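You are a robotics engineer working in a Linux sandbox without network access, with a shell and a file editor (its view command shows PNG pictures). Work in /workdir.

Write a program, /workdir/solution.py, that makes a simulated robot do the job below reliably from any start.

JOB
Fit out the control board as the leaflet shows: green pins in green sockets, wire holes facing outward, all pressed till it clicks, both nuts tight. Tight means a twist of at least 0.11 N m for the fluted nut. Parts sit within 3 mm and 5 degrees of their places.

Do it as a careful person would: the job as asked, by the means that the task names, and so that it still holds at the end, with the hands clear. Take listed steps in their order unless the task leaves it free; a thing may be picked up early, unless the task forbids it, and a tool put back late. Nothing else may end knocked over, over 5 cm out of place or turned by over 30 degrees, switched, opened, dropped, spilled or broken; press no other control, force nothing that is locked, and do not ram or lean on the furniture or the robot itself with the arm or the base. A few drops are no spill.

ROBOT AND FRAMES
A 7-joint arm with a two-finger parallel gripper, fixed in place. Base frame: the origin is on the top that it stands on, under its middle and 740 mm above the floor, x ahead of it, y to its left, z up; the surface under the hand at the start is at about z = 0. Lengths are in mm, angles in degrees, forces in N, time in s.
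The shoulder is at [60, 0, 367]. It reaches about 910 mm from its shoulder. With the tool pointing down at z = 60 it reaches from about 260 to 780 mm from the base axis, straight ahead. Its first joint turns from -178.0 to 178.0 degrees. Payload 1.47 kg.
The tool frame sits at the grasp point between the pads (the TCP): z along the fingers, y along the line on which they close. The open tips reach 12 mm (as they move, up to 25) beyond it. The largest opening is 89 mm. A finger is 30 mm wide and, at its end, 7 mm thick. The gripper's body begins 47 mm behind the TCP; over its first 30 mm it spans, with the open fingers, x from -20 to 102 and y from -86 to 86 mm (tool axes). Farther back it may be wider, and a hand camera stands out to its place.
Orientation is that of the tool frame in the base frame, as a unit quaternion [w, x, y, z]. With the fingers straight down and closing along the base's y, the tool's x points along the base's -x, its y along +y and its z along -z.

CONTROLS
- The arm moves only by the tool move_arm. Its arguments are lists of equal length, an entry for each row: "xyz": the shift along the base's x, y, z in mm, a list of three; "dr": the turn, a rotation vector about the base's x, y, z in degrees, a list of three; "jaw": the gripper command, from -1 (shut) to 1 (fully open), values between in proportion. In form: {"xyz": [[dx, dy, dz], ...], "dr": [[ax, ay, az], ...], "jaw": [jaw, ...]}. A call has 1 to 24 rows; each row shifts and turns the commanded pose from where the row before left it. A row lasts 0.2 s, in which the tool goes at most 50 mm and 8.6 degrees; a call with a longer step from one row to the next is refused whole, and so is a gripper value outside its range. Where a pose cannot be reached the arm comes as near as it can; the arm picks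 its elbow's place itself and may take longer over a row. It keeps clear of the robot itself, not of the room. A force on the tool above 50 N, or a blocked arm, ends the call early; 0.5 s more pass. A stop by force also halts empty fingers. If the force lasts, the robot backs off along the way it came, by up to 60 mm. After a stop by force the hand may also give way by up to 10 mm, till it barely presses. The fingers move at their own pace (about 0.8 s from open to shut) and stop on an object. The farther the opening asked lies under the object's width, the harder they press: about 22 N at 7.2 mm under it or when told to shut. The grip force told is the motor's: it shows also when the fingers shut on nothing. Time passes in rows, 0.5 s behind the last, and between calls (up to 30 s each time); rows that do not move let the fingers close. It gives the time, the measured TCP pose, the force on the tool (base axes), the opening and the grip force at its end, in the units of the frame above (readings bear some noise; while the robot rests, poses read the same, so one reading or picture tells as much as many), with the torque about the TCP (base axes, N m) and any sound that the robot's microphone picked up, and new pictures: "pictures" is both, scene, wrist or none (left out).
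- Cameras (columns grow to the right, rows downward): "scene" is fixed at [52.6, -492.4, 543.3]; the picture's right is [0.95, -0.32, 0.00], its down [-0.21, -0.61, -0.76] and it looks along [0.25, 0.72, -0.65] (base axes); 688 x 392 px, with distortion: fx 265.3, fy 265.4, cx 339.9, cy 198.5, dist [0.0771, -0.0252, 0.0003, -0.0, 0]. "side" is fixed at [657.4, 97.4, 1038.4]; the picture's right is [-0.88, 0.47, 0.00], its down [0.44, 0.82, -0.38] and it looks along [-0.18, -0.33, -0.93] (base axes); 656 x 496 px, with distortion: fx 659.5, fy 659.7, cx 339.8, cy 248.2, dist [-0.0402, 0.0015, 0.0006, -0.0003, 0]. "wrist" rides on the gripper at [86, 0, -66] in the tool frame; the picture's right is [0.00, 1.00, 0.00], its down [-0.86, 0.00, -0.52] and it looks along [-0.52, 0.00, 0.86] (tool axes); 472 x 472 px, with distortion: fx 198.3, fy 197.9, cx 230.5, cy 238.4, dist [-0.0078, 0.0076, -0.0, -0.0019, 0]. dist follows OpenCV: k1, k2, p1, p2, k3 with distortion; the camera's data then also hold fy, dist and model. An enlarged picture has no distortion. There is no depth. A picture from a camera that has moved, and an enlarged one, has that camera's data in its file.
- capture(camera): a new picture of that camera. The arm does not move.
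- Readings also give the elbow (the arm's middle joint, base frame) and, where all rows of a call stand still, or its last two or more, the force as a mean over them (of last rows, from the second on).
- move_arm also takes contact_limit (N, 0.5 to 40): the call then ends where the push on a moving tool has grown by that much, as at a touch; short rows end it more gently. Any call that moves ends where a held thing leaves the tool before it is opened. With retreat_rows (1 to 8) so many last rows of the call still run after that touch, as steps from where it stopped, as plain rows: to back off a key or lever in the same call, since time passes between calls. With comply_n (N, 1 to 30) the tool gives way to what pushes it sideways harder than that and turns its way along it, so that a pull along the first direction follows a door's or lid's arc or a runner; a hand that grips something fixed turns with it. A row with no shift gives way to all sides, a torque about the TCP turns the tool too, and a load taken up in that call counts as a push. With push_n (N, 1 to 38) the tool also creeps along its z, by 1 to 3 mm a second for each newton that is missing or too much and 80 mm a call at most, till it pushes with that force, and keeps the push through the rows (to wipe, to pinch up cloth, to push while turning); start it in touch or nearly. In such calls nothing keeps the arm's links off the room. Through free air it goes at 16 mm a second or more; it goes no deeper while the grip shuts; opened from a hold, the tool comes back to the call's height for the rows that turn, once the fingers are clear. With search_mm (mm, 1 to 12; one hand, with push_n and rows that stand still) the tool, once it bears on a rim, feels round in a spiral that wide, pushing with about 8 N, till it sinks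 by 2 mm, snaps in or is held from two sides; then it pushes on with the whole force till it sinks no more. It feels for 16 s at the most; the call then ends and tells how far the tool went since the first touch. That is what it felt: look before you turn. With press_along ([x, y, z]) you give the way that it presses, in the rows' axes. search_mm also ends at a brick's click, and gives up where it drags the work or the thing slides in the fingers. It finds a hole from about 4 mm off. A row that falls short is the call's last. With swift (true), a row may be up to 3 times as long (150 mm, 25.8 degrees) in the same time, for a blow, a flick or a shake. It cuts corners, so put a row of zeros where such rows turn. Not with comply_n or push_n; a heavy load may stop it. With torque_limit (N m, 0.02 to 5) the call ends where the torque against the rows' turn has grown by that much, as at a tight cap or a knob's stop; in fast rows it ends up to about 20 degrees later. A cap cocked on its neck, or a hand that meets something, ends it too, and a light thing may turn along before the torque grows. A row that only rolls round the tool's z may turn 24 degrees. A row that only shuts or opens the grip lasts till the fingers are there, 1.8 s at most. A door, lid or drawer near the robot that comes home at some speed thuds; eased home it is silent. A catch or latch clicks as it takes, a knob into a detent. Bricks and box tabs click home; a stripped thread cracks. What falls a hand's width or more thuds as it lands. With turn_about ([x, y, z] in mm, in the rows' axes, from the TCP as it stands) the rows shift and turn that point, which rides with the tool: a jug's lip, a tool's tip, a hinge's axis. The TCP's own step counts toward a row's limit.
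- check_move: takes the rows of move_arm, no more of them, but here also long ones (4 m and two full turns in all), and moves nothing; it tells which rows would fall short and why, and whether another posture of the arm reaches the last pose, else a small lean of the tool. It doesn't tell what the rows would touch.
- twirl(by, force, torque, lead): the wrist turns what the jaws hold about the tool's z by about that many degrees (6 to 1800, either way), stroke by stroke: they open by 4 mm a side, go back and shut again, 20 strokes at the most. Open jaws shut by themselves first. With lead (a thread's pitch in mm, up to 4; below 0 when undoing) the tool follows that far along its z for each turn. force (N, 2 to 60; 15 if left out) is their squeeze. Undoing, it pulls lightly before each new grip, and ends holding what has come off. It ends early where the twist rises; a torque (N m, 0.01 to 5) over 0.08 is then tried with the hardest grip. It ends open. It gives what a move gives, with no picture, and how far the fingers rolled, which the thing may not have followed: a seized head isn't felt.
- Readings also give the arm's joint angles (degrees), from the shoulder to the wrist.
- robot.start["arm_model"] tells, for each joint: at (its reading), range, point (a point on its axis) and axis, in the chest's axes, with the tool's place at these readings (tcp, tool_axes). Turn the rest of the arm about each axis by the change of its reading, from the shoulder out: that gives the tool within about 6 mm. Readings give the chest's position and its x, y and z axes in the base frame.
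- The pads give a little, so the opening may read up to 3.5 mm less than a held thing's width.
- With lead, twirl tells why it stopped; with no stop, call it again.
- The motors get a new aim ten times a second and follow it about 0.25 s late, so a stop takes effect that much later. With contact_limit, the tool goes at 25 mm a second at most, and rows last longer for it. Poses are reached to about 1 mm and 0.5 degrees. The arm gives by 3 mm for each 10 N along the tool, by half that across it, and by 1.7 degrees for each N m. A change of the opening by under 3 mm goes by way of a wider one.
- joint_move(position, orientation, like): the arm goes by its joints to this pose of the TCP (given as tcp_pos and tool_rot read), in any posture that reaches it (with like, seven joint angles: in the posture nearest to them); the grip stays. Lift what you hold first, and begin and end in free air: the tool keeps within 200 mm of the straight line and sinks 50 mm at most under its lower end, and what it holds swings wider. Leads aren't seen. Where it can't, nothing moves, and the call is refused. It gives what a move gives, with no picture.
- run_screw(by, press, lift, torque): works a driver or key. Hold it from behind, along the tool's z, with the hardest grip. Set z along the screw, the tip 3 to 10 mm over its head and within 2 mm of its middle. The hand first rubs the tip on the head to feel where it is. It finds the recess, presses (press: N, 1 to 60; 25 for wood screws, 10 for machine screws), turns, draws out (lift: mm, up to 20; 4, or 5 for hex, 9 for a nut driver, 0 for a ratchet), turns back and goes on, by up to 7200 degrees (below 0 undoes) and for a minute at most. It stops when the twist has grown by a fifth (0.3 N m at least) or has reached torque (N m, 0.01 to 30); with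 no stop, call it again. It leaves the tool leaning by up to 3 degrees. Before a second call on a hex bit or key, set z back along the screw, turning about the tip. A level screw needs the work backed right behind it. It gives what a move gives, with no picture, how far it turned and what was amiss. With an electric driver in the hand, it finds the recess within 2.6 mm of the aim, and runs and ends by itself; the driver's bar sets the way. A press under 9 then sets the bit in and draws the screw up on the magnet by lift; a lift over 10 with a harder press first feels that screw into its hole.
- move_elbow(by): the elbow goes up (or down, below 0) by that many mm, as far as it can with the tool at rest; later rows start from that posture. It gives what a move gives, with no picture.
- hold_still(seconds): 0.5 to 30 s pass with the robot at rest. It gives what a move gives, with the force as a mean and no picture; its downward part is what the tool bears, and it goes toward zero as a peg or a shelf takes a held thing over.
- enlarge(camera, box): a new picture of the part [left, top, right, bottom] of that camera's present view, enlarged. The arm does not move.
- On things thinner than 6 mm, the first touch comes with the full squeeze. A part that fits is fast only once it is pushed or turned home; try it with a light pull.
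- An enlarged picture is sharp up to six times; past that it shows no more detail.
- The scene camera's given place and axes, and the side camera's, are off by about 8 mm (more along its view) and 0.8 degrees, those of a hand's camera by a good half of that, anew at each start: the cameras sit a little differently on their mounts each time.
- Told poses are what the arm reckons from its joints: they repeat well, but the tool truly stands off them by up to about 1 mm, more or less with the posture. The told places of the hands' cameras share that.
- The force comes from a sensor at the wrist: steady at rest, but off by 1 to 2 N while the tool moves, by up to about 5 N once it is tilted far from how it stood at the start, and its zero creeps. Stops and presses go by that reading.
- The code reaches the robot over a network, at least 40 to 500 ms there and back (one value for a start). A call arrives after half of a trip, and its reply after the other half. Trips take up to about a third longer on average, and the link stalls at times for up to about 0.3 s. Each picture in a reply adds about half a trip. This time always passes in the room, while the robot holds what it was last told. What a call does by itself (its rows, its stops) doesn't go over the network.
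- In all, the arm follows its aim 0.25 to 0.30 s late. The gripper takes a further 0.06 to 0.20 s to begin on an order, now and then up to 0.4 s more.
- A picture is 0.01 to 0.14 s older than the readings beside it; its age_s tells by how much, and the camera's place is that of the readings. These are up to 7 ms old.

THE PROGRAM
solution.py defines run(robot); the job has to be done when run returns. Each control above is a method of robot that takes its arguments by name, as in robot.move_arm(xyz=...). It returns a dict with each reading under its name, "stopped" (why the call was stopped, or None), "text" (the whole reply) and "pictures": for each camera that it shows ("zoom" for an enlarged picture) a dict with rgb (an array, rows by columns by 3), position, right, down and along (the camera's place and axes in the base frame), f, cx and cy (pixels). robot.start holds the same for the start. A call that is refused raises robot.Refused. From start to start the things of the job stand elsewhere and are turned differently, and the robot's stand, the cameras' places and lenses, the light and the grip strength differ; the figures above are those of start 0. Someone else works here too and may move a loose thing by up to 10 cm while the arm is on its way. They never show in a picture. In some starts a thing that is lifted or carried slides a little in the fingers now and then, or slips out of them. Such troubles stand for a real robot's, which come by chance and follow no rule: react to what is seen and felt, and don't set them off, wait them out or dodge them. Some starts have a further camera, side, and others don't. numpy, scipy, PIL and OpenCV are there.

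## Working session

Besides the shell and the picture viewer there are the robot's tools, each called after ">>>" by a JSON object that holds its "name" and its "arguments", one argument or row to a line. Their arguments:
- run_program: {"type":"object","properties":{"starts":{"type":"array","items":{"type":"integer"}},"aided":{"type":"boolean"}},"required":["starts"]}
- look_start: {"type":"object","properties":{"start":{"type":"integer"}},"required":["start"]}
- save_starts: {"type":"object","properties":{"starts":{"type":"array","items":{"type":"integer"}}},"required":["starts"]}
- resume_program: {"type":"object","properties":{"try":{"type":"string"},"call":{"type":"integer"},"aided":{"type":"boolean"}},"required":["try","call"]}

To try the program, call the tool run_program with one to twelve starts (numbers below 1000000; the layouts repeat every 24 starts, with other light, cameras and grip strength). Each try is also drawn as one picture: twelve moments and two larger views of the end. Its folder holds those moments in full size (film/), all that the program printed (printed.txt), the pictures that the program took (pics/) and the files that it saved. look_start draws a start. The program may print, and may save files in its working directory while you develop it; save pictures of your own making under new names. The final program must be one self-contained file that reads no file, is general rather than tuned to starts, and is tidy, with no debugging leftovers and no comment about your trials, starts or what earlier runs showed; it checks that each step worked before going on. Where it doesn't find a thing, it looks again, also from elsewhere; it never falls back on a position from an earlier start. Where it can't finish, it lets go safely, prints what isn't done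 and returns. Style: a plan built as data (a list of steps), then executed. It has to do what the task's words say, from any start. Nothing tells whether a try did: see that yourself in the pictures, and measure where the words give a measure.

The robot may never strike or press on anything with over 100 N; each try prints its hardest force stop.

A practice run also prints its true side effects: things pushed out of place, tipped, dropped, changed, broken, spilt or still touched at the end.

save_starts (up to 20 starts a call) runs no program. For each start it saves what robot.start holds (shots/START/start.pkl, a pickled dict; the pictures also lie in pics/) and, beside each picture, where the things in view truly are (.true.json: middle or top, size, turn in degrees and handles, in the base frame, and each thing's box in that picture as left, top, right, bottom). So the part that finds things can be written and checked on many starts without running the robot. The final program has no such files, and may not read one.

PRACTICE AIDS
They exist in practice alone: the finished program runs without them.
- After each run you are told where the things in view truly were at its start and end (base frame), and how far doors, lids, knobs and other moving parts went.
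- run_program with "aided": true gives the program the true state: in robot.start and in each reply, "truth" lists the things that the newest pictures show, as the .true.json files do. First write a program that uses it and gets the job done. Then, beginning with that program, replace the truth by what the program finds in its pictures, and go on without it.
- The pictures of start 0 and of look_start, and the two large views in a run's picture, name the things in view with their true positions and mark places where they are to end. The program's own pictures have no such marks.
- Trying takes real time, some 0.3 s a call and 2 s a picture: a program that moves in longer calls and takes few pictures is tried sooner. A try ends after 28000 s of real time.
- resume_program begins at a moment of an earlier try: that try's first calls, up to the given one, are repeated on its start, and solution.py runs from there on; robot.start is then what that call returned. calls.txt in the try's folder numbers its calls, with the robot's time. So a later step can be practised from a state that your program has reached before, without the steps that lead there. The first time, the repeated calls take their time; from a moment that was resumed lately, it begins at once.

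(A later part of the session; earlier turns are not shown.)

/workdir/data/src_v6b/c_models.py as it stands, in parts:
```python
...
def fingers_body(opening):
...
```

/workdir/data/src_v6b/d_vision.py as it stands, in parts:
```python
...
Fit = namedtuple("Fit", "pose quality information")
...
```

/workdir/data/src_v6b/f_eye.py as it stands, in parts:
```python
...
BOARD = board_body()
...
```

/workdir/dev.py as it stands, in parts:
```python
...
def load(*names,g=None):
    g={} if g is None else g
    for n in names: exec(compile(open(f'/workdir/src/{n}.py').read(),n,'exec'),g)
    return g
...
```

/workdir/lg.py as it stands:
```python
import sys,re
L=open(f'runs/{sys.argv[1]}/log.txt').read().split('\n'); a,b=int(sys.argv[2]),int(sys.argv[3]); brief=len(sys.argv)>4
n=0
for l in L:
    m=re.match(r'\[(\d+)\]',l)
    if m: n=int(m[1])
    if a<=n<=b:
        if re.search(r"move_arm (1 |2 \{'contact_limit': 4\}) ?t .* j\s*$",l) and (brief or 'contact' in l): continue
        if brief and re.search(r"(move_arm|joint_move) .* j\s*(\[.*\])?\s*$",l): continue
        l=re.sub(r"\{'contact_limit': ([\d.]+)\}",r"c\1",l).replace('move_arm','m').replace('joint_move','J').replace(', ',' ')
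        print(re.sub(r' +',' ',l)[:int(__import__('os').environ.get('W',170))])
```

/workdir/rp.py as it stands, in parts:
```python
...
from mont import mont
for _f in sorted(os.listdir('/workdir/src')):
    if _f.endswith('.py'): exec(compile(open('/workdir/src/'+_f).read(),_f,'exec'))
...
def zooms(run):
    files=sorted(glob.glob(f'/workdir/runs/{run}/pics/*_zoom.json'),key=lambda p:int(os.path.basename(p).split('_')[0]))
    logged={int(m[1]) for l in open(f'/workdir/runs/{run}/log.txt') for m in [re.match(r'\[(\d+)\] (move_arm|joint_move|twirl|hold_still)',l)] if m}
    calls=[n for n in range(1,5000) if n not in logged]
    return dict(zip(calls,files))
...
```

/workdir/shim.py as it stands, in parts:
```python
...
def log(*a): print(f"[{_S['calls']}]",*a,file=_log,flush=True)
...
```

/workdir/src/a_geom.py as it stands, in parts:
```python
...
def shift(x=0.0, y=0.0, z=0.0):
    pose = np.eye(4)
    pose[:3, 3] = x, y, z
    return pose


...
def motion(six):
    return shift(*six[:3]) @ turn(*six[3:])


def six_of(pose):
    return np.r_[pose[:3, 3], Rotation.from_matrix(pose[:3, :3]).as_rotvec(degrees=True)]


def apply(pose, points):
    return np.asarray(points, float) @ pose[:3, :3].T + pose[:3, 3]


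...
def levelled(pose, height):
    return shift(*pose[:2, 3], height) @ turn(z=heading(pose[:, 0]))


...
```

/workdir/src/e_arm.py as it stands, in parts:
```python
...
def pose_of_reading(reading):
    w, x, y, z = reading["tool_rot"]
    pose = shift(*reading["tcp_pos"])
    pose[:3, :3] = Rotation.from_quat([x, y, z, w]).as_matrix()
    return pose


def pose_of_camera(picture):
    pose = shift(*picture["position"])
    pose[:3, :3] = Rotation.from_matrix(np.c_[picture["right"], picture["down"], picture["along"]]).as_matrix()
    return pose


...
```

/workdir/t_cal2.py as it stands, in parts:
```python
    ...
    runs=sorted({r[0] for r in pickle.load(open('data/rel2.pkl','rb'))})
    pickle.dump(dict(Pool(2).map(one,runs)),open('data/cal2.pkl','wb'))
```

```bash
cd /workdir && cat src/a_geom.py | sed -n 1,73p; cat > tmp/a.py <<'E'
import sys; sys.path.insert(0,'/workdir')
from rp import *
C=pickle.load(open('data/cal2.pkl','rb'))
def solve(sightings,board,tilt=0.1,bz=0.7):
    def misfits(u):
        terms=[u/[6,6,8,0.6,0.6,0.6,30,30,bz,tilt,tilt,10]]
        for told,used,body,fit,known in sightings:
            due=used@inv(told@motion(u[:6]))@(board@motion(u[6:]) if known is None else known)
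            misfit=np.r_[apply(due,body.middle)-apply(fit.pose,body.middle),six_of(due@inv(fit.pose))[3:]]
            play=np.repeat([0.35,0.08] if known is None else [0.15,0.2],3)
            terms.append(np.linalg.solve(np.linalg.cholesky(inv(fit.information+1e-6*np.eye(6))+np.diag(play**2)),misfit))
        return np.concatenate(terms)
    b=least_squares(misfits,np.zeros(12),loss='soft_l1').x
    return motion(b[:6]),board@motion(b[6:])
for run in C:
    out,start,lens,err,board=C[run]
    T0=pose_of_reading(start); mount0=inv(T0)@pose_of_camera(lens)
    pos={}
    for l in open(f'runs/{run}/log.txt'):
        m=re.match(r'\[(\d+)\] move_arm 1  t \S+ (\[.*?\]) F (\[.*?\])',l)
        if m: pos[int(m[1])]=np.array(eval(m[2]))
    A=[];b=[]
    for n,f in zooms(run).items():
        if n-1 in pos and n<out[0]['call']:
            T=pose_of_camera(json.load(open(f)))@inv(mount0); A.append(np.c_[np.eye(3),T[:3,:3]]); b.append(T[:3,3]-pos[n-1])
    A+= [np.c_[np.eye(3),T0[:3,:3]]]; b+=[np.zeros(3)]
    x=np.linalg.lstsq(np.r_[np.array(A).reshape(-1,6),0.15*np.eye(6)[:3]],np.r_[np.ravel(b),0,0,0],rcond=None)[0]; w=x[:3]
    mount=shift(*x[3:])@mount0
    # world turn
    o=out[-2]; d=six_of(o['told']@inv(mount0)@inv(o['prior']))[3:]; Rr=o['prior'][:3,:3]@T0[:3,:3].T
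    eps=np.linalg.lstsq(np.r_[np.eye(3)-Rr,0.3*np.eye(3)],np.r_[d,0,0,0],rcond=None)[0]
    flat=levelled(board,0.35)
    Sg=[(shift(*-w)@o['told'],o['used'],BOARD if o['name']=='BOARD' else fingers_body(o['opening']),Fit(*o['fit']),None if o['name']=='BOARD' else shift(*-w)@o['told']@inv(mount)) for o in out]
    e1,b1=solve(Sg[:-3],flat,tilt=2); e2,b2=solve(Sg,flat); e3,b3=solve(Sg[:-3],flat)
    res=[]
    for told,used,body,fit,known in Sg[-3:]:
        seen=told@e3@inv(used)@fit.pose; res.append(apply(inv(known)@seen,body.middle)-body.middle)
    print(run[2:].ljust(10),'w',w.round(1),'eps',eps[:2],'tilt',six_of(b1@inv(levelled(b1,0)))[3:5],'bz %.1f %.1f'%(b3[2,3],b2[2,3]),'fing',np.ravel(res).round(1),'dE',six_of(inv(e3)@e2).round(1))
E
python3 tmp/a.py
```

```text
"""Fits out the control board as its leaflet shows, guided by the hand camera.

Lengths are in mm, angles in degrees. A pose is a 4 x 4 matrix in the base frame.
"""
import re
from collections import Counter, deque, namedtuple
from copy import copy
from functools import cache
from itertools import islice, product

import cv2
import numpy as np
from numpy.linalg import inv, norm
from scipy import ndimage
from scipy.optimize import least_squares
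from scipy.spatial import ConvexHull, KDTree
from scipy.spatial.transform import Rotation

# ---------------------------------------------------------------- poses

UP = np.array([0.0, 0.0, 1.0])


def shift(x=0.0, y=0.0, z=0.0):
    pose = np.eye(4)
    pose[:3, 3] = x, y, z
    return pose


def turn(x=0.0, y=0.0, z=0.0):
    pose = np.eye(4)
    pose[:3, :3] = Rotation.from_rotvec([x, y, z], degrees=True).as_matrix()
    return pose


def motion(six):
    return shift(*six[:3]) @ turn(*six[3:])


def six_of(pose):
    return np.r_[pose[:3, 3], Rotation.from_matrix(pose[:3, :3]).as_rotvec(degrees=True)]


def apply(pose, points):
    return np.asarray(points, float) @ pose[:3, :3].T + pose[:3, 3]


def turned_about(point, x=0.0, y=0.0, z=0.0):
    return shift(*point) @ turn(x, y, z) @ shift(*-np.asarray(point))


def heading(vector):
    return np.degrees(np.arctan2(vector[1], vector[0]))


def levelled(pose, height):
    return shift(*pose[:2, 3], height) @ turn(z=heading(pose[:, 0]))


def ring(centre, radius):
    around = np.radians(np.arange(0, 360, 15))
    return centre + radius * np.c_[np.cos(around), np.sin(around), 0 * around]


def angle_between(a, b):
    return np.degrees(np.arccos(np.clip(a @ b / norm(a) / norm(b), -1, 1)))


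def facing_down(direction):
    """The turn that takes a direction to straight down."""
    return turn(y=180 - angle_between(direction, UP)) @ turn(z=-heading(direction))


1_start5   w [0.7 0.1 0.4] eps [0.02 0.02] tilt [-0.1   0.08] bz 0.4 0.7 fing [-0.  -0.1  0.6  0.3 -0.   0.5  1.1  0.  -1.4] dE [-0.1  0.4 -0.3  0.   0.  -0.1]
1_start6   w [-0.8  0.4  0.7] eps [-0.01 -0.01] tilt [-0.06 -0.01] bz 0.4 0.3 fing [ 0.2 -0.4  0.2  0.2 -0.3 -0.1  0.8 -0.4 -0.6] dE [ 0.6  0.3  0.1  0.  -0.1  0.1]
1_start7   w [-0.6 -0.6  0.8] eps [0.04 0.11] tilt [-0.15  0.28] bz -0.1 -0.3 fing [ 0.5 -0.  -0.3  0.5 -0.  -0.2 -0.2  0.   0.3] dE [-0.1  0.2  0.2  0.   0.  -0. ]
1_start8   w [ 0.1 -0.9  0.4] eps [ 0.1  -0.02] tilt [0.08 0.02] bz 0.2 0.3 fing [ 0.2 -0.  -0.   0.2  0.   0.1  0.1  0.   0.2] dE [ 0.   0.2 -0.   0.  -0.   0. ]
2_start10  w [-0.3 -0.9  0.5] eps [ 0.02 -0.1 ] tilt [-0.14 -0.06] bz 0.6 1.1 fing [ 0.3 -0.1  0.5  0.1 -0.1  0.5 -0.4 -0.1  0.8] dE [ 0.3  0.3 -0.5  0.  -0.1  0.1]
2_start11  w [0.2 0.8 0.6] eps [0.   0.03] tilt [-0.07 -0.21] bz 0.2 0.5 fing [ 0.1  0.1  0.7  0.4  0.1  0.4  0.8  0.1 -0.2] dE [-0.4  0.5 -0.2  0.1  0.1 -0.2]
2_start8   w [-0.  -0.9  0.9] eps [ 0.11 -0.06] tilt [0.08 0.02] bz -0.0 -0.4 fing [-0.   0.   0.2  0.5  0.1 -0.5  0.9  0.1 -0.8] dE [ 0.   0.2  0.4  0.1 -0.   0.1]
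2_start9   w [0.6 0.6 0.7] eps [-0.02 -0.12] tilt [-0.15 -0.07] bz 0.3 0.3 fing [-0.  -0.2  0.6  0.3 -0.2 -0.1  0.9 -0.2 -1. ] dE [ 0.3  0.3  0.1  0.  -0.   0. ]
8_start0   w [-0.7 -0.   0.5] eps [-0.09  0.  ] tilt [-0.19  0.08] bz 0.4 -0.1 fing [ 0.1 -0.2  0.   0.4 -0.1 -0.8  0.9 -0.1 -1.4] dE [ 0.2  0.1  0.6  0.  -0.   0. ]
8_start1   w [-0.5  0.4  0.4] eps [ 0.   -0.09] tilt [-0.15 -0.03] bz 0.4 -0.1 fing [ 0.3 -0.  -0.7  0.8 -0.1 -1.1 -0.3 -0.   0.2] dE [-0.1 -0.1  0.5  0.   0.  -0.1]
8_start2   w [0.5 0.8 0.5] eps [0.04 0.05] tilt [-0.   -0.11] bz 0.5 0.5 fing [ 0.  -0.3  0.5  0.7 -0.3  0.1  1.  -0.2 -1.2] dE [ 0.4  0.4  0.   0.1 -0.1  0. ]
8_start3   w [-0.4  0.6  0.5] eps [-0.05 -0.03] tilt [-0.08  0.11] bz 0.3 -0.2 fing [-0.   0.  -0.   0.6  0.1 -0.6  0.8  0.1 -0.9] dE [-0.2  0.1  0.5  0.1  0.  -0.1]
9_start26  w [-0.6  0.2  0.5] eps [-0.13  0.06] tilt [-0.08 -0.13] bz 0.2 0.0 fing [ 0.2 -0.1  0.6  0.4 -0.  -0.3  1.1 -0.  -1.1] dE [ 0.2  0.4  0.2  0.1 -0.   0.1]
9_start28  w [-0.   0.8  0.6] eps [0.03 0.05] tilt [-0.18  0.03] bz 0.3 0.1 fing [ 0.   0.1  0.2  0.4  0.1 -0.2  0.7  0.1 -0.5] dE [-0.4  0.2  0.2  0.   0.1 -0.2]
9_start30  w [-0.2 -0.5  0.4] eps [-0.01  0.07] tilt [0.02 0.14] bz 0.5 -0.1 fing [ 0.  -0.3  0.4  0.5 -0.2 -0.8  1.2 -0.2 -1.6] dE [ 0.5  0.2  0.6  0.1 -0.1  0.2]
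9_start32  w [-0.   0.8  0.6] eps [0.05 0.02] tilt [-0.01  0.12] bz -0.3 -1.4 fing [ 0.3  0.1 -0.7  0.7  0.  -1.   1.2  0.1 -1.4] dE [-0.3  0.   1.   0.1  0.1 -0.2]
```

```bash
cd /workdir; W=170 python3 lg.py 029_start32 645 668; grep -n "height_seen.*fuse\|pop" runs/029_start2[68]/log.txt | cut -c1-220
```

```text
[645] sight BOARD d [-0.74 0.18 -0. ] [0. 0. 0.04] q 0.40 a 0.62
[648] -- line_up home 50.9 12s
[649] m 20 c9 t 1041.0 [467.3 -235.1 54.1] F [0.9 -0.1 -1.5] w 18.7 16.9 j stopped in row 14: TOUCH 
[650] m 1 t 1042.1 [467.4 -235.3 54.2] F [2.4 -0.5 -1.2] w 18.7 16.7 j 
[651] slide [-0.06 0. -0.06] pitch 0.0 gain 0.000 n 54 0.0s
[651] -- check_hold TRUE flat fuse d [1.25 0. 0.89] yaw -6.0 tilt 7 1s
[652] m 1 t 1043.7 [467.4 -235.3 54.2] F [2.3 -0.3 -1.1] w 18.7 16.5 j 
[653] slide [0. 0. 0.] pitch 0.0 gain 0.000 n 54 0.0s
[653] -- check_hold TRUE flat fuse d [1.25 0. 0.89] yaw -6.0 tilt 7 1s
[654] m 1 t 1045.7 [466.4 -234.6 54.5] F [-0.7 -0.3 0.1] w 26.5 0.0 j 
[655] m 6 c8 t 1047.8 [453.9 -233.6 75.8] F [-0.4 -0.1 0.1] w 26.5 0.0 j 
[656] m 4 t 1049.5 [431.7 -231.4 135.0] F [-0.4 -0.3 0.1] w 26.5 0.1 j 
[657] m 1 t 1051.0 [431.8 -231.6 134.9] F [-0.3 -0.1 0.1] w 0.0 15.9 j 
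[658] J t 1055.0 [478.6 -234.7 151.0] F [-0.4 0.0 0.3] w 0.0 16.4 j [-30 18 0 126 0 36 -24] 
[659] m 1 t 1056.1 [478.6 -234.7 150.9] F [-0.3 0.1 0.0] w 0.0 16.0 j 
[660] sight BOARD d [ 1.33 1.34 -0.01] [-0.05 -0.07 0. ] q 0.52 a 0.64
[661] m 17 c4 t 1061.2 [479.6 -234.9 71.7] F [0.2 0.0 0.1] w 0.0 15.9 j 
[663] m 22 c14 t 1067.8 [486.1 -234.1 62.2] F [2.9 1.9 12.4] w 0.0 15.2 j 
[664] m 15 c20 t 1071.7 [489.9 -234.6 59.8] F [-0.2 5.9 28.5] w 0.0 15.3 j {'heard': 'snap'} 
[665] m 7 c8 t 1074.0 [479.0 -233.1 68.2] F [-0.2 0.1 -0.2] w 0.0 15.3 j 
[666] m 4 t 1075.7 [487.9 -233.8 149.4] F [-0.3 0.1 0.0] w 0.0 15.7 j 
[667] sight BOARD d [ 0.03 -0.44 -0.01] [-0.05 -0.06 0.05] q 0.52 a 0.69
[668] sight RED_FUSE d [-0.13 -0.43 1.3 ] [ 0.16 -0.01 -0.61] q 0.72 a 0.84
[668] -- height_seen 1.3 TRUE flat fuse d [ 0.46 -1.86 2.35] yaw -6.0 tilt 3 2s
[668] -- attempt DONE fuse in 10A 99s
[668] -- standing_in False 0s
[668] -- choose radio module: at [ 685.58 -187.84 7.19] lean 0/0 w 16.6 cost 0.7 0s
runs/029_start26/log.txt:609:[519] -- height_seen -0.6 TRUE flat fuse d [1.63 0.48 0.27] yaw 97.0 tilt 2 2s
runs/029_start26/log.txt:922:[746] move_arm 17 {'contact_limit': 8} t 1042.2 [218.2, 370.6, 136.7] F [0.5, -0.1, -0.3] w 19.2 22.7 j   {'heard': 'pop'} 
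runs/029_start26/log.txt:1097:[879] -- height_seen -0.6 TRUE flat fuse d [1.34 1.03 0.31] yaw 97.0 tilt 2 2s
runs/029_start26/log.txt:1453:[1125] move_arm 17 {'contact_limit': 8} t 1698.2 [213.0, 374.1, 135.9] F [0.2, 0.0, 0.0] w 19.2 23.0 j   {'heard': 'pop'} 
runs/029_start26/log.txt:1652:[1276] -- height_seen -0.4 TRUE flat fuse d [ 0.49 -0.07 -0.68] yaw -83.0 tilt 1 2s
runs/029_start26/log.txt:1812:[1390] -- height_seen 1.4 TRUE flat fuse d [ 0.26 -0.16  1.29] yaw -82.0 tilt 2 2s
runs/029_start28/log.txt:1465:[1175] -- height_seen -0.9 TRUE flat fuse d [-0.66 -1.74 -0.72] yaw 0.0 tilt 2 2s
runs/029_start28/log.txt:1802:[1430] -- height_seen -0.0 TRUE flat fuse d [-0.73 -1.75 -0.62] yaw 0.0 tilt 0 2s
```

```bash
cd /workdir && cat > tmp/a.py <<'E'
import sys,pickle,glob
for run in sys.argv[1:]:
    last=None; print(run)
    for f in sorted(glob.glob(f'runs/{run}/s[01]*.pkl')):
        T=pickle.load(open(f,'rb')).get('truth'); L=T if isinstance(T,list) else T['things']
        cur=[(t['centre'],t['tilt'],t.get('size')) for t in L if 'fuse' in t['name'] and 24<t['centre'][2]<32]
        k=[(c[0][2],c[1]) for c in cur]
        if k!=last and cur: print('  ',f[-8:-4],cur)
        if cur: last=k
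E
python3 tmp/a.py 029_start26 029_start28 029_start32 029_start30 028_start0 028_start1 028_start3; ls runs/029_start28 | grep -v "^[vsa][0-9]"; python3 -c "
import pickle;T=pickle.load(open('runs/029_start28/s0552.pkl','rb'))['truth'];print([t for t in (T if isinstance(T,list) else T['things']) if 'fuse' in t['name']][0])"
```

```text
029_start26
   0504 [([219.0, 387.0, 31.0], 3, [5.0, 19.0, 19.0])]
   0564 [([220.0, 387.0, 28.0], 2, [5.0, 19.0, 19.0])]
   0598 [([220.0, 387.0, 28.0], 1, [5.0, 19.0, 19.0])]
   0608 [([220.0, 387.0, 28.0], 0, [5.0, 19.0, 19.0])]
   0611 [([220.0, 387.0, 28.0], 0, [5.0, 19.0, 19.0]), ([222.0, 367.0, 30.0], 0, [5.0, 19.0, 19.0])]
   0615 [([220.0, 387.0, 28.0], 0, [5.0, 19.0, 19.0]), ([222.0, 366.0, 28.0], 0, [5.0, 19.0, 19.0])]
   0750 [([281.0, 415.0, 26.0], 70, [5.0, 19.0, 19.0])]
   0757 [([281.0, 415.0, 26.0], 71, [5.0, 19.0, 19.0])]
   0850 [([280.0, 415.0, 26.0], 74, [5.0, 19.0, 19.0])]
   0853 [([279.0, 420.0, 25.0], 90, [5.0, 19.0, 19.0])]
   0862 [([215.0, 387.0, 31.0], 4, [5.0, 19.0, 19.0]), ([279.0, 420.0, 25.0], 90, [5.0, 19.0, 19.0])]
   0967 [([216.0, 386.0, 28.0], 1, [5.0, 19.0, 19.0])]
   1025 [([216.0, 386.0, 28.0], 0, [5.0, 19.0, 19.0])]
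   1031 [([216.0, 386.0, 28.0], 0, [5.0, 19.0, 19.0]), ([217.0, 366.0, 28.0], 1, [5.0, 19.0, 19.0])]
   1259 [([211.0, 384.0, 31.0], 3, [5.0, 19.0, 19.0])]
   1342 [([211.0, 384.0, 28.0], 1, [5.0, 19.0, 19.0])]
   1372 [([211.0, 384.0, 28.0], 0, [5.0, 19.0, 19.0])]
   1411 [([211.0, 384.0, 28.0], 0, [5.0, 19.0, 19.0]), ([214.0, 361.0, 29.0], 2, [5.0, 19.0, 19.0])]
   1437 [([211.0, 384.0, 28.0], 0, [5.0, 19.0, 19.0]), ([214.0, 361.0, 29.0], 1, [5.0, 19.0, 19.0])]
   1465 [([211.0, 384.0, 28.0], 0, [5.0, 19.0, 19.0]), ([214.0, 361.0, 29.0], 0, [5.0, 19.0, 19.0])]
029_start28
   0555 [([438.0, -203.0, 31.0], 0, [5.0, 19.0, 19.0])]
   0559 [([438.0, -204.0, 29.0], 0, [5.0, 19.0, 19.0])]
   0836 [([438.0, -204.0, 28.0], 0, [5.0, 19.0, 19.0])]
   0965 [([438.0, -204.0, 27.0], 0, [5.0, 19.0, 19.0])]
   1103 [([435.0, -204.0, 28.0], 1, [5.0, 19.0, 19.0])]
   1159 [([434.0, -202.0, 31.0], 1, [5.0, 19.0, 19.0])]
   1194 [([434.0, -202.0, 27.0], 2, [5.0, 19.0, 19.0])]
   1226 [([434.0, -202.0, 27.0], 0, [5.0, 19.0, 19.0])]
   1240 [([434.0, -202.0, 27.0], 0, [5.0, 19.0, 19.0]), ([414.0, -204.0, 31.0], 0, [5.0, 19.0, 19.0])]
   1244 [([434.0, -202.0, 27.0], 0, [5.0, 19.0, 19.0]), ([414.0, -204.0, 29.0], 0, [5.0, 19.0, 19.0])]
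   1318 [([434.0, -201.0, 29.0], 7, [5.0, 19.0, 19.0])]
   1364 [([434.0, -201.0, 29.0], 7, [5.0, 19.0, 19.0]), ([411.0, -204.0, 28.0], 0, [5.0, 19.0, 19.0])]
   1405 [([434.0, -201.0, 29.0], 7, [5.0, 19.0, 19.0])]
   1414 [([434.0, -201.0, 29.0], 7, [5.0, 19.0, 19.0]), ([410.0, -201.0, 31.0], 1, [5.0, 19.0, 19.0])]
   1446 [([434.0, -201.0, 29.0], 7, [5.0, 19.0, 19.0]), ([410.0, -202.0, 27.0], 0, [5.0, 19.0, 19.0])]
   1662 [([434.0, -201.0, 29.0], 7, [5.0, 19.0, 19.0]), ([410.0, -202.0, 28.0], 0, [5.0, 19.0, 19.0])]
029_start32
   0608 [([504.0, -238.0, 28.0], 2, [5.0, 19.0, 19.0])]
   0641 [([504.0, -238.0, 28.0], 1, [5.0, 19.0, 19.0])]
   0651 [([504.0, -238.0, 28.0], 0, [5.0, 19.0, 19.0])]
   0702 [([504.0, -238.0, 27.0], 0, [5.0, 19.0, 19.0]), ([480.0, -236.0, 30.0], 3, [5.0, 19.0, 19.0])]
   0705 [([504.0, -238.0, 27.0], 0, [5.0, 19.0, 19.0]), ([480.0, -236.0, 30.0], 2, [5.0, 19.0, 19.0])]
   0766 [([503.0, -238.0, 27.0], 0, [5.0, 19.0, 19.0]), ([479.0, -236.0, 30.0], 3, [5.0, 19.0, 19.0])]
   0813 [([503.0, -238.0, 28.0], 0, [5.0, 19.0, 19.0]), ([479.0, -236.0, 30.0], 3, [5.0, 19.0, 19.0])]
   0928 [([502.0, -238.0, 28.0], 0, [5.0, 19.0, 19.0]), ([478.0, -235.0, 30.0], 5, [5.0, 19.0, 19.0])]
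029_start30
   0575 [([480.0, -245.0, 31.0], 3, [5.0, 19.0, 19.0])]
   0609 [([481.0, -246.0, 27.0], 1, [5.0, 19.0, 19.0])]
   0640 [([481.0, -246.0, 27.0], 0, [5.0, 19.0, 19.0])]
   0651 [([481.0, -246.0, 27.0], 0, [5.0, 19.0, 19.0]), ([457.0, -244.0, 31.0], 0, [5.0, 19.0, 19.0])]
   0684 [([481.0, -246.0, 27.0], 0, [5.0, 19.0, 19.0]), ([457.0, -245.0, 28.0], 1, [5.0, 19.0, 19.0])]
   0694 [([481.0, -246.0, 28.0], 0, [5.0, 19.0, 19.0]), ([457.0, -245.0, 28.0], 0, [5.0, 19.0, 19.0])]
   0717 [([481.0, -246.0, 28.0], 0, [5.0, 19.0, 19.0]), ([457.0, -245.0, 28.0], 2, [5.0, 19.0, 19.0])]
   0728 [([481.0, -246.0, 28.0], 0, [5.0, 19.0, 19.0]), ([457.0, -245.0, 28.0], 1, [5.0, 19.0, 19.0])]
   0752 [([481.0, -246.0, 28.0], 0, [5.0, 19.0, 19.0]), ([457.0, -245.0, 28.0], 0, [5.0, 19.0, 19.0])]
028_start0
   0790 [([442.0, -206.0, 30.0], 3, [5.0, 19.0, 19.0])]
   0826 [([442.0, -206.0, 27.0], 1, [5.0, 19.0, 19.0])]
   0857 [([442.0, -206.0, 27.0], 0, [5.0, 19.0, 19.0])]
   0867 [([442.0, -206.0, 27.0], 0, [5.0, 19.0, 19.0]), ([418.0, -204.0, 30.0], 5, [5.0, 19.0, 19.0])]
   0899 [([442.0, -206.0, 28.0], 0, [5.0, 19.0, 19.0]), ([418.0, -204.0, 27.0], 2, [5.0, 19.0, 19.0])]
   0902 [([442.0, -206.0, 28.0], 0, [5.0, 19.0, 19.0]), ([418.0, -204.0, 27.0], 1, [5.0, 19.0, 19.0])]
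   0925 [([442.0, -206.0, 28.0], 0, [5.0, 19.0, 19.0]), ([418.0, -204.0, 27.0], 0, [5.0, 19.0, 19.0])]
   0990 [([442.0, -206.0, 28.0], 0, [5.0, 19.0, 19.0]), ([418.0, -204.0, 28.0], 0, [5.0, 19.0, 19.0])]
028_start1
   0534 [([484.0, -271.0, 31.0], 0, [5.0, 19.0, 19.0])]
   0569 [([484.0, -271.0, 28.0], 1, [5.0, 19.0, 19.0])]
   0610 [([484.0, -271.0, 28.0], 0, [5.0, 19.0, 19.0]), ([460.0, -270.0, 31.0], 0, [5.0, 19.0, 19.0])]
   0643 [([484.0, -271.0, 28.0], 0, [5.0, 19.0, 19.0]), ([460.0, -271.0, 27.0], 1, [5.0, 19.0, 19.0])]
   0646 [([484.0, -271.0, 28.0], 0, [5.0, 19.0, 19.0]), ([460.0, -271.0, 27.0], 0, [5.0, 19.0, 19.0])]
   0841 [([484.0, -271.0, 28.0], 0, [5.0, 19.0, 19.0]), ([460.0, -271.0, 28.0], 0, [5.0, 19.0, 19.0])]
028_start3
   0674 [([434.0, -201.0, 31.0], 5, [5.0, 19.0, 19.0])]
   0707 [([433.0, -202.0, 28.0], 1, [5.0, 19.0, 19.0])]
   0749 [([433.0, -202.0, 28.0], 0, [5.0, 19.0, 19.0]), ([410.0, -202.0, 31.0], 5, [5.0, 19.0, 19.0])]
   0781 [([433.0, -202.0, 28.0], 0, [5.0, 19.0, 19.0]), ([409.0, -202.0, 27.0], 2, [5.0, 19.0, 19.0])]
   0784 [([433.0, -202.0, 28.0], 0, [5.0, 19.0, 19.0]), ([409.0, -202.0, 27.0], 1, [5.0, 19.0, 19.0])]
   0809 [([433.0, -202.0, 28.0], 0, [5.0, 19.0, 19.0]), ([409.0, -202.0, 27.0], 0, [5.0, 19.0, 19.0])]
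   0974 [([432.0, -201.0, 28.0], 0, [5.0, 19.0, 19.0]), ([408.0, -202.0, 28.0], 0, [5.0, 19.0, 19.0])]
calls.txt
film
film.png
log.txt
pics
printed.txt
sights.pkl
solution.py
world.pkl
{'name': 'flat fuse', 'centre': [436.0, -204.0, 34.0], 'size': [5.0, 19.0, 19.0], 'yaw': 1.0, 'tilt': 0, 'foot_top_z': [24.0, 43.0]}
```

```bash
cd /workdir && wc -l src/*.py && cat src/e_arm.py src/f_eye.py
```

```text
    73 src/a_geom.py
    29 src/b_colour.py
    69 src/b_shape.py
   121 src/c_models.py
   157 src/d_vision.py
   168 src/dx_find.py
   157 src/e_arm.py
    69 src/f_eye.py
   110 src/g_kinds.py
   268 src/h_room.py
   333 src/i_scout.py
   275 src/j_hand.py
   280 src/k_fit.py
    47 src/l_plan.py
  2156 total
# ---------------------------------------------------------------- the arm

def pose_of_reading(reading):
    w, x, y, z = reading["tool_rot"]
    pose = shift(*reading["tcp_pos"])
    pose[:3, :3] = Rotation.from_quat([x, y, z, w]).as_matrix()
    return pose


def pose_of_camera(picture):
    pose = shift(*picture["position"])
    pose[:3, :3] = Rotation.from_matrix(np.c_[picture["right"], picture["down"], picture["along"]]).as_matrix()
    return pose


def jaw_for(opening):
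    return float(np.clip(2 * opening / FULL_OPENING - 1, -1, 1))


class Kinematics:
    """The arm's joints, after the model that the robot gives of itself."""

    def __init__(self, start):
        model, chest = start["arm_model"], np.array(start["chest position"])
        self.at, self.range = np.array(model["at"]), np.array(model["range"])
        self.points, self.axes = np.array(model["point"]) + chest, np.array(model["axis"])
        self.tool = shift(*(model["tcp"] + chest))
        self.tool[:3, :3] = Rotation.from_matrix(np.transpose(model["tool_axes"])).as_matrix()
        self.foot = self.points[0] * [1, 1, 0]

    def forward(self, joints):
        """The tool's pose, and a point on each joint's axis and its direction."""
        turns = Rotation.from_rotvec(self.axes * (joints - self.at)[:, None], degrees=True).as_matrix()
        pose, points, axes = np.eye(4), [], []
        for rotation, point, axis in zip(turns, self.points, self.axes):
            points.append(apply(pose, point))
            axes.append(pose[:3, :3] @ axis)
            pose[:3, 3] += pose[:3, :3] @ (point - rotation @ point)
            pose[:3, :3] = pose[:3, :3] @ rotation
        return pose @ self.tool, np.array(points), np.array(axes)

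    def refine(self, goal, joints, margin=6.0):
        """Joint angles near the given ones that put the tool at the goal, or None."""
        low, high = self.range[:, 0] + margin, self.range[:, 1] - margin
        low[3] = 14.0
        for _ in range(40):
            pose, points, axes = self.forward(joints)
            error = np.r_[goal[:3, 3] - pose[:3, 3], 4 * six_of(goal @ inv(pose))[3:]]
            if norm(error) < 0.3:
                return joints
            slope = np.r_[np.radians(np.cross(axes, pose[:3, 3] - points)).T, 4 * axes.T]
            for _ in range(2):
                change = slope.T @ np.linalg.solve(slope @ slope.T + 0.02 * np.eye(6), error)
                slope = slope * ~((joints <= low) & (change < 0) | (joints >= high) & (change > 0))
            joints = np.clip(joints + change * min(1, 25 / max(np.abs(change).max(), 1e-9)), low, high)
        return None

    def solve(self, goal):
        """An elbow-up posture for the goal, or None."""
        wrist = apply(goal, [0, 0, -247]) - self.foot
        if norm(wrist - self.points[0] * UP) > 730:
            return None
        swing = heading(wrist)
        bend = np.interp(norm(wrist[:2]), [200, 500, 720], [160, 120, 50])
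        for roll, pitch in ((0, 45), (0, -45), (80, 45), (-80, 45)):
            joints = np.array([swing, (150 - bend) * 0.6 + 10, 0, bend, roll, pitch, 0.0])
            local = inv(self.forward(joints)[0]) @ goal
            joints[6] = np.clip(heading(local[:2, 0] + [local[1, 1], -local[0, 1]]), -165, 165)
            joints = self.refine(goal, joints)
            if joints is not None and abs(joints[2]) < 70 and joints[5] > -35:
                return joints
        return None


class Trouble(Exception):
    """Something went wrong in a step; it may be tried again."""


class Defeat(Exception):
    """The work can't go on."""


class Arm:
    """The arm and its gripper, with their latest readings.

    sounds: the snaps and pops heard of late, as parts click home and come loose. pops: where the fingers were at each pop.
    """

    def __init__(self, robot):
        self.robot, self.kinematics = robot, Kinematics(robot.start)
        self.jaw, self.sounds, self.pops = jaw_for(robot.start["gripper_width"]), [], []
        self.note(robot.start)

    @property
    def clicked(self):
        return self.sounds[-1:] == ["snap"]

    def note(self, reading):
        heard = re.findall("snap|pop", reading.get("heard", ""))
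        self.sounds += heard
        if "pop" in heard:
            self.pops.append(apply(self.pose, fingers_body(self.opening).outline))
        self.reading, self.pose, self.opening = reading, pose_of_reading(reading), reading["gripper_width"]
        self.joints = np.array(reading["joint angles"])
        return reading

    def rows(self, shifts, turns, **options):
        return self.note(self.robot.move_arm(xyz=np.array(shifts, float).tolist(), dr=np.array(turns, float).tolist(),
                                             jaw=[self.jaw] * len(shifts), **options))

    def wait(self, count=1, **options):
        return self.rows(np.zeros((count, 3)), np.zeros((count, 3)), **options)

    def grip(self, opening):
        self.jaw = jaw_for(opening)
        self.wait()

    def follow(self, poses, **options):
        """Goes through the poses, one in each row; tells why it was stopped, if it was."""
        steps = [np.r_[b[:3, 3] - a[:3, 3], six_of(b @ inv(a))[3:]] for a, b in zip([self.pose] + poses, poses)]
        for done in range(0, len(steps), 23):
            rows = np.array(steps[done:done + 23] + [np.zeros(6)])
            if self.rows(rows[:, :3], rows[:, 3:], **options)["stopped"]:
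                return self.reading["stopped"]
        return None

    def move(self, goal, pace=30.0, **options):
        """Goes straight to the goal at so many mm a row; tells why it was stopped, if it was."""
        way, spin = goal[:3, 3] - self.pose[:3, 3], six_of(goal @ inv(self.pose))[3:]
        parts = np.linspace(0, 1, int(max(norm(way) / pace, norm(spin) / 6)) + 2)[1:]
        return self.follow([shift(*part * way) @ turned_about(self.pose[:3, 3], *part * spin) @ self.pose for part in parts], **options)

    def twirl(self, angle, torque, lead):
        """Turns what is between the fingers, and leaves them open; True if the twist rose to the torque."""
        stopped = self.note(self.robot.twirl(by=angle, force=15, torque=torque, lead=lead))["stopped"]
        self.jaw = jaw_for(self.opening)
        if stopped and "torque asked for" not in stopped:
            raise Trouble(f"the turning was stopped: {stopped}")
        return bool(stopped)

    def swing(self, joints, goal, splits=2):
        """Goes by the joints, in shorter legs if need be, or else leads the tool along the way that it would take by them."""
        x, y, z, w = Rotation.from_matrix(goal[:3, :3]).as_quat()
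        try:
            self.note(self.robot.joint_move(position=goal[:3, 3].tolist(), orientation=[w, x, y, z], like=joints.tolist()))
            stopped = self.reading["stopped"] or self.wait()["stopped"]
        except self.robot.Refused:
            if splits:
                midway = (self.joints + joints) / 2
                self.swing(midway, self.kinematics.forward(midway)[0], splits - 1)
                return self.swing(joints, goal, splits - 1)
            postures = np.linspace(self.joints, joints, int(np.abs(joints - self.joints).sum() / 6) + 3)[1:]
            stopped = self.follow([self.kinematics.forward(posture)[0] for posture in postures])
        if stopped or norm((goal - self.pose)[:3, 3]) > 10:
            raise Trouble(f"the arm did not get there: {stopped}")


# ---------------------------------------------------------------- the hand camera

BOARD = board_body()


def sight_board(pose, view, leeway, others, slack):
    """Fits the board, and makes sure that the fit is not off by one vent of the power supply."""
    best = sight(BOARD, levelled(pose, BOARD_LEVEL), view, leeway, others, slack)
    for rival in [best.pose @ shift(x=side * VENT_PITCH) for side in (-1, 1)]:
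        if agreement(BOARD, rival, view, others)[0] > best.agreement:
            best = max(best, sight(BOARD, rival, view, leeway, others), key=Sighting.merit)
    return best


class Eye:
    """The hand camera, with the error of its mount as far as that has been measured."""

    def __init__(self, robot, arm):
        self.robot, self.arm, self.lens = robot, arm, robot.start["pictures"]["wrist"]
        self.mount, self.error, self.bench = inv(arm.pose) @ pose_of_camera(self.lens), np.eye(4), BENCH
        self.width = len(self.lens["rgb"])

    def camera(self, tool):
        return tool @ self.mount @ self.error

    def enlarge(self, centre, half):
        half = np.clip(half, self.width / 12, self.width / 2 - 1)
        centre = np.clip(centre, half, self.width - half)
        reply = self.robot.enlarge(camera="wrist", box=np.r_[centre - half, centre + half].tolist())
        picture = reply["pictures"]["zoom"]
        self.arm.pose = pose_of_camera(picture) @ inv(self.mount)
        return View(picture, pose_of_camera(picture) @ self.error, self.bench)

    def whole_view(self):
        return self.enlarge(np.full(2, self.width / 2), self.width)

    def hand_mask(self, view):
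        mask = np.zeros(view.size[::-1], np.uint8)
        for low, high in hand_boxes(self.arm.opening - 4, self.arm.opening + 4)[:-4]:
            corners = view.project(apply(self.arm.pose, list(product(*zip(low, high)))))
            cv2.fillConvexPoly(mask, cv2.convexHull(corners.astype(np.int32)), 1)
        return cv2.dilate(mask, np.ones((15, 15))) > 0

    def look(self, point, radius):
        """An enlarged picture of what lies within a radius of a point."""
        x, y, depth = apply(inv(self.camera(self.arm.pose)), point)
        scale = self.lens["f"] / max(depth, 20.0)
        return self.enlarge(np.array([self.lens["cx"] + scale * x, self.lens["cy"] + scale * y]), scale * radius)


def solve_mount(sightings, board):
    """The camera's error and the board's pose that best explain sightings of the board and of the fingers.

    A sighting holds the camera as told, the camera as used, the body, its fit, and its pose if that is known.
    """
    def misfits(unknowns):
        terms = [unknowns / [6, 6, 8, 0.6, 0.6, 0.6, 30, 30, 0.7, 0.1, 0.1, 10]]
        for told, used, body, fit, known in sightings:
            due = used @ inv(told @ motion(unknowns[:6])) @ (board @ motion(unknowns[6:]) if known is None else known)
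            misfit = np.r_[apply(due, body.middle) - apply(fit.pose, body.middle), six_of(due @ inv(fit.pose))[3:]]
            play = np.repeat([0.35, 0.08] if known is None else [0.15, 0.2], 3)
            spread = inv(fit.information + 1e-6 * np.eye(6)) + np.diag(play ** 2)
            terms.append(np.linalg.solve(np.linalg.cholesky(spread), misfit))
        return np.concatenate(terms)

    best = least_squares(misfits, np.zeros(12), loss="soft_l1").x
    return motion(best[:6]), board @ motion(best[6:])
```

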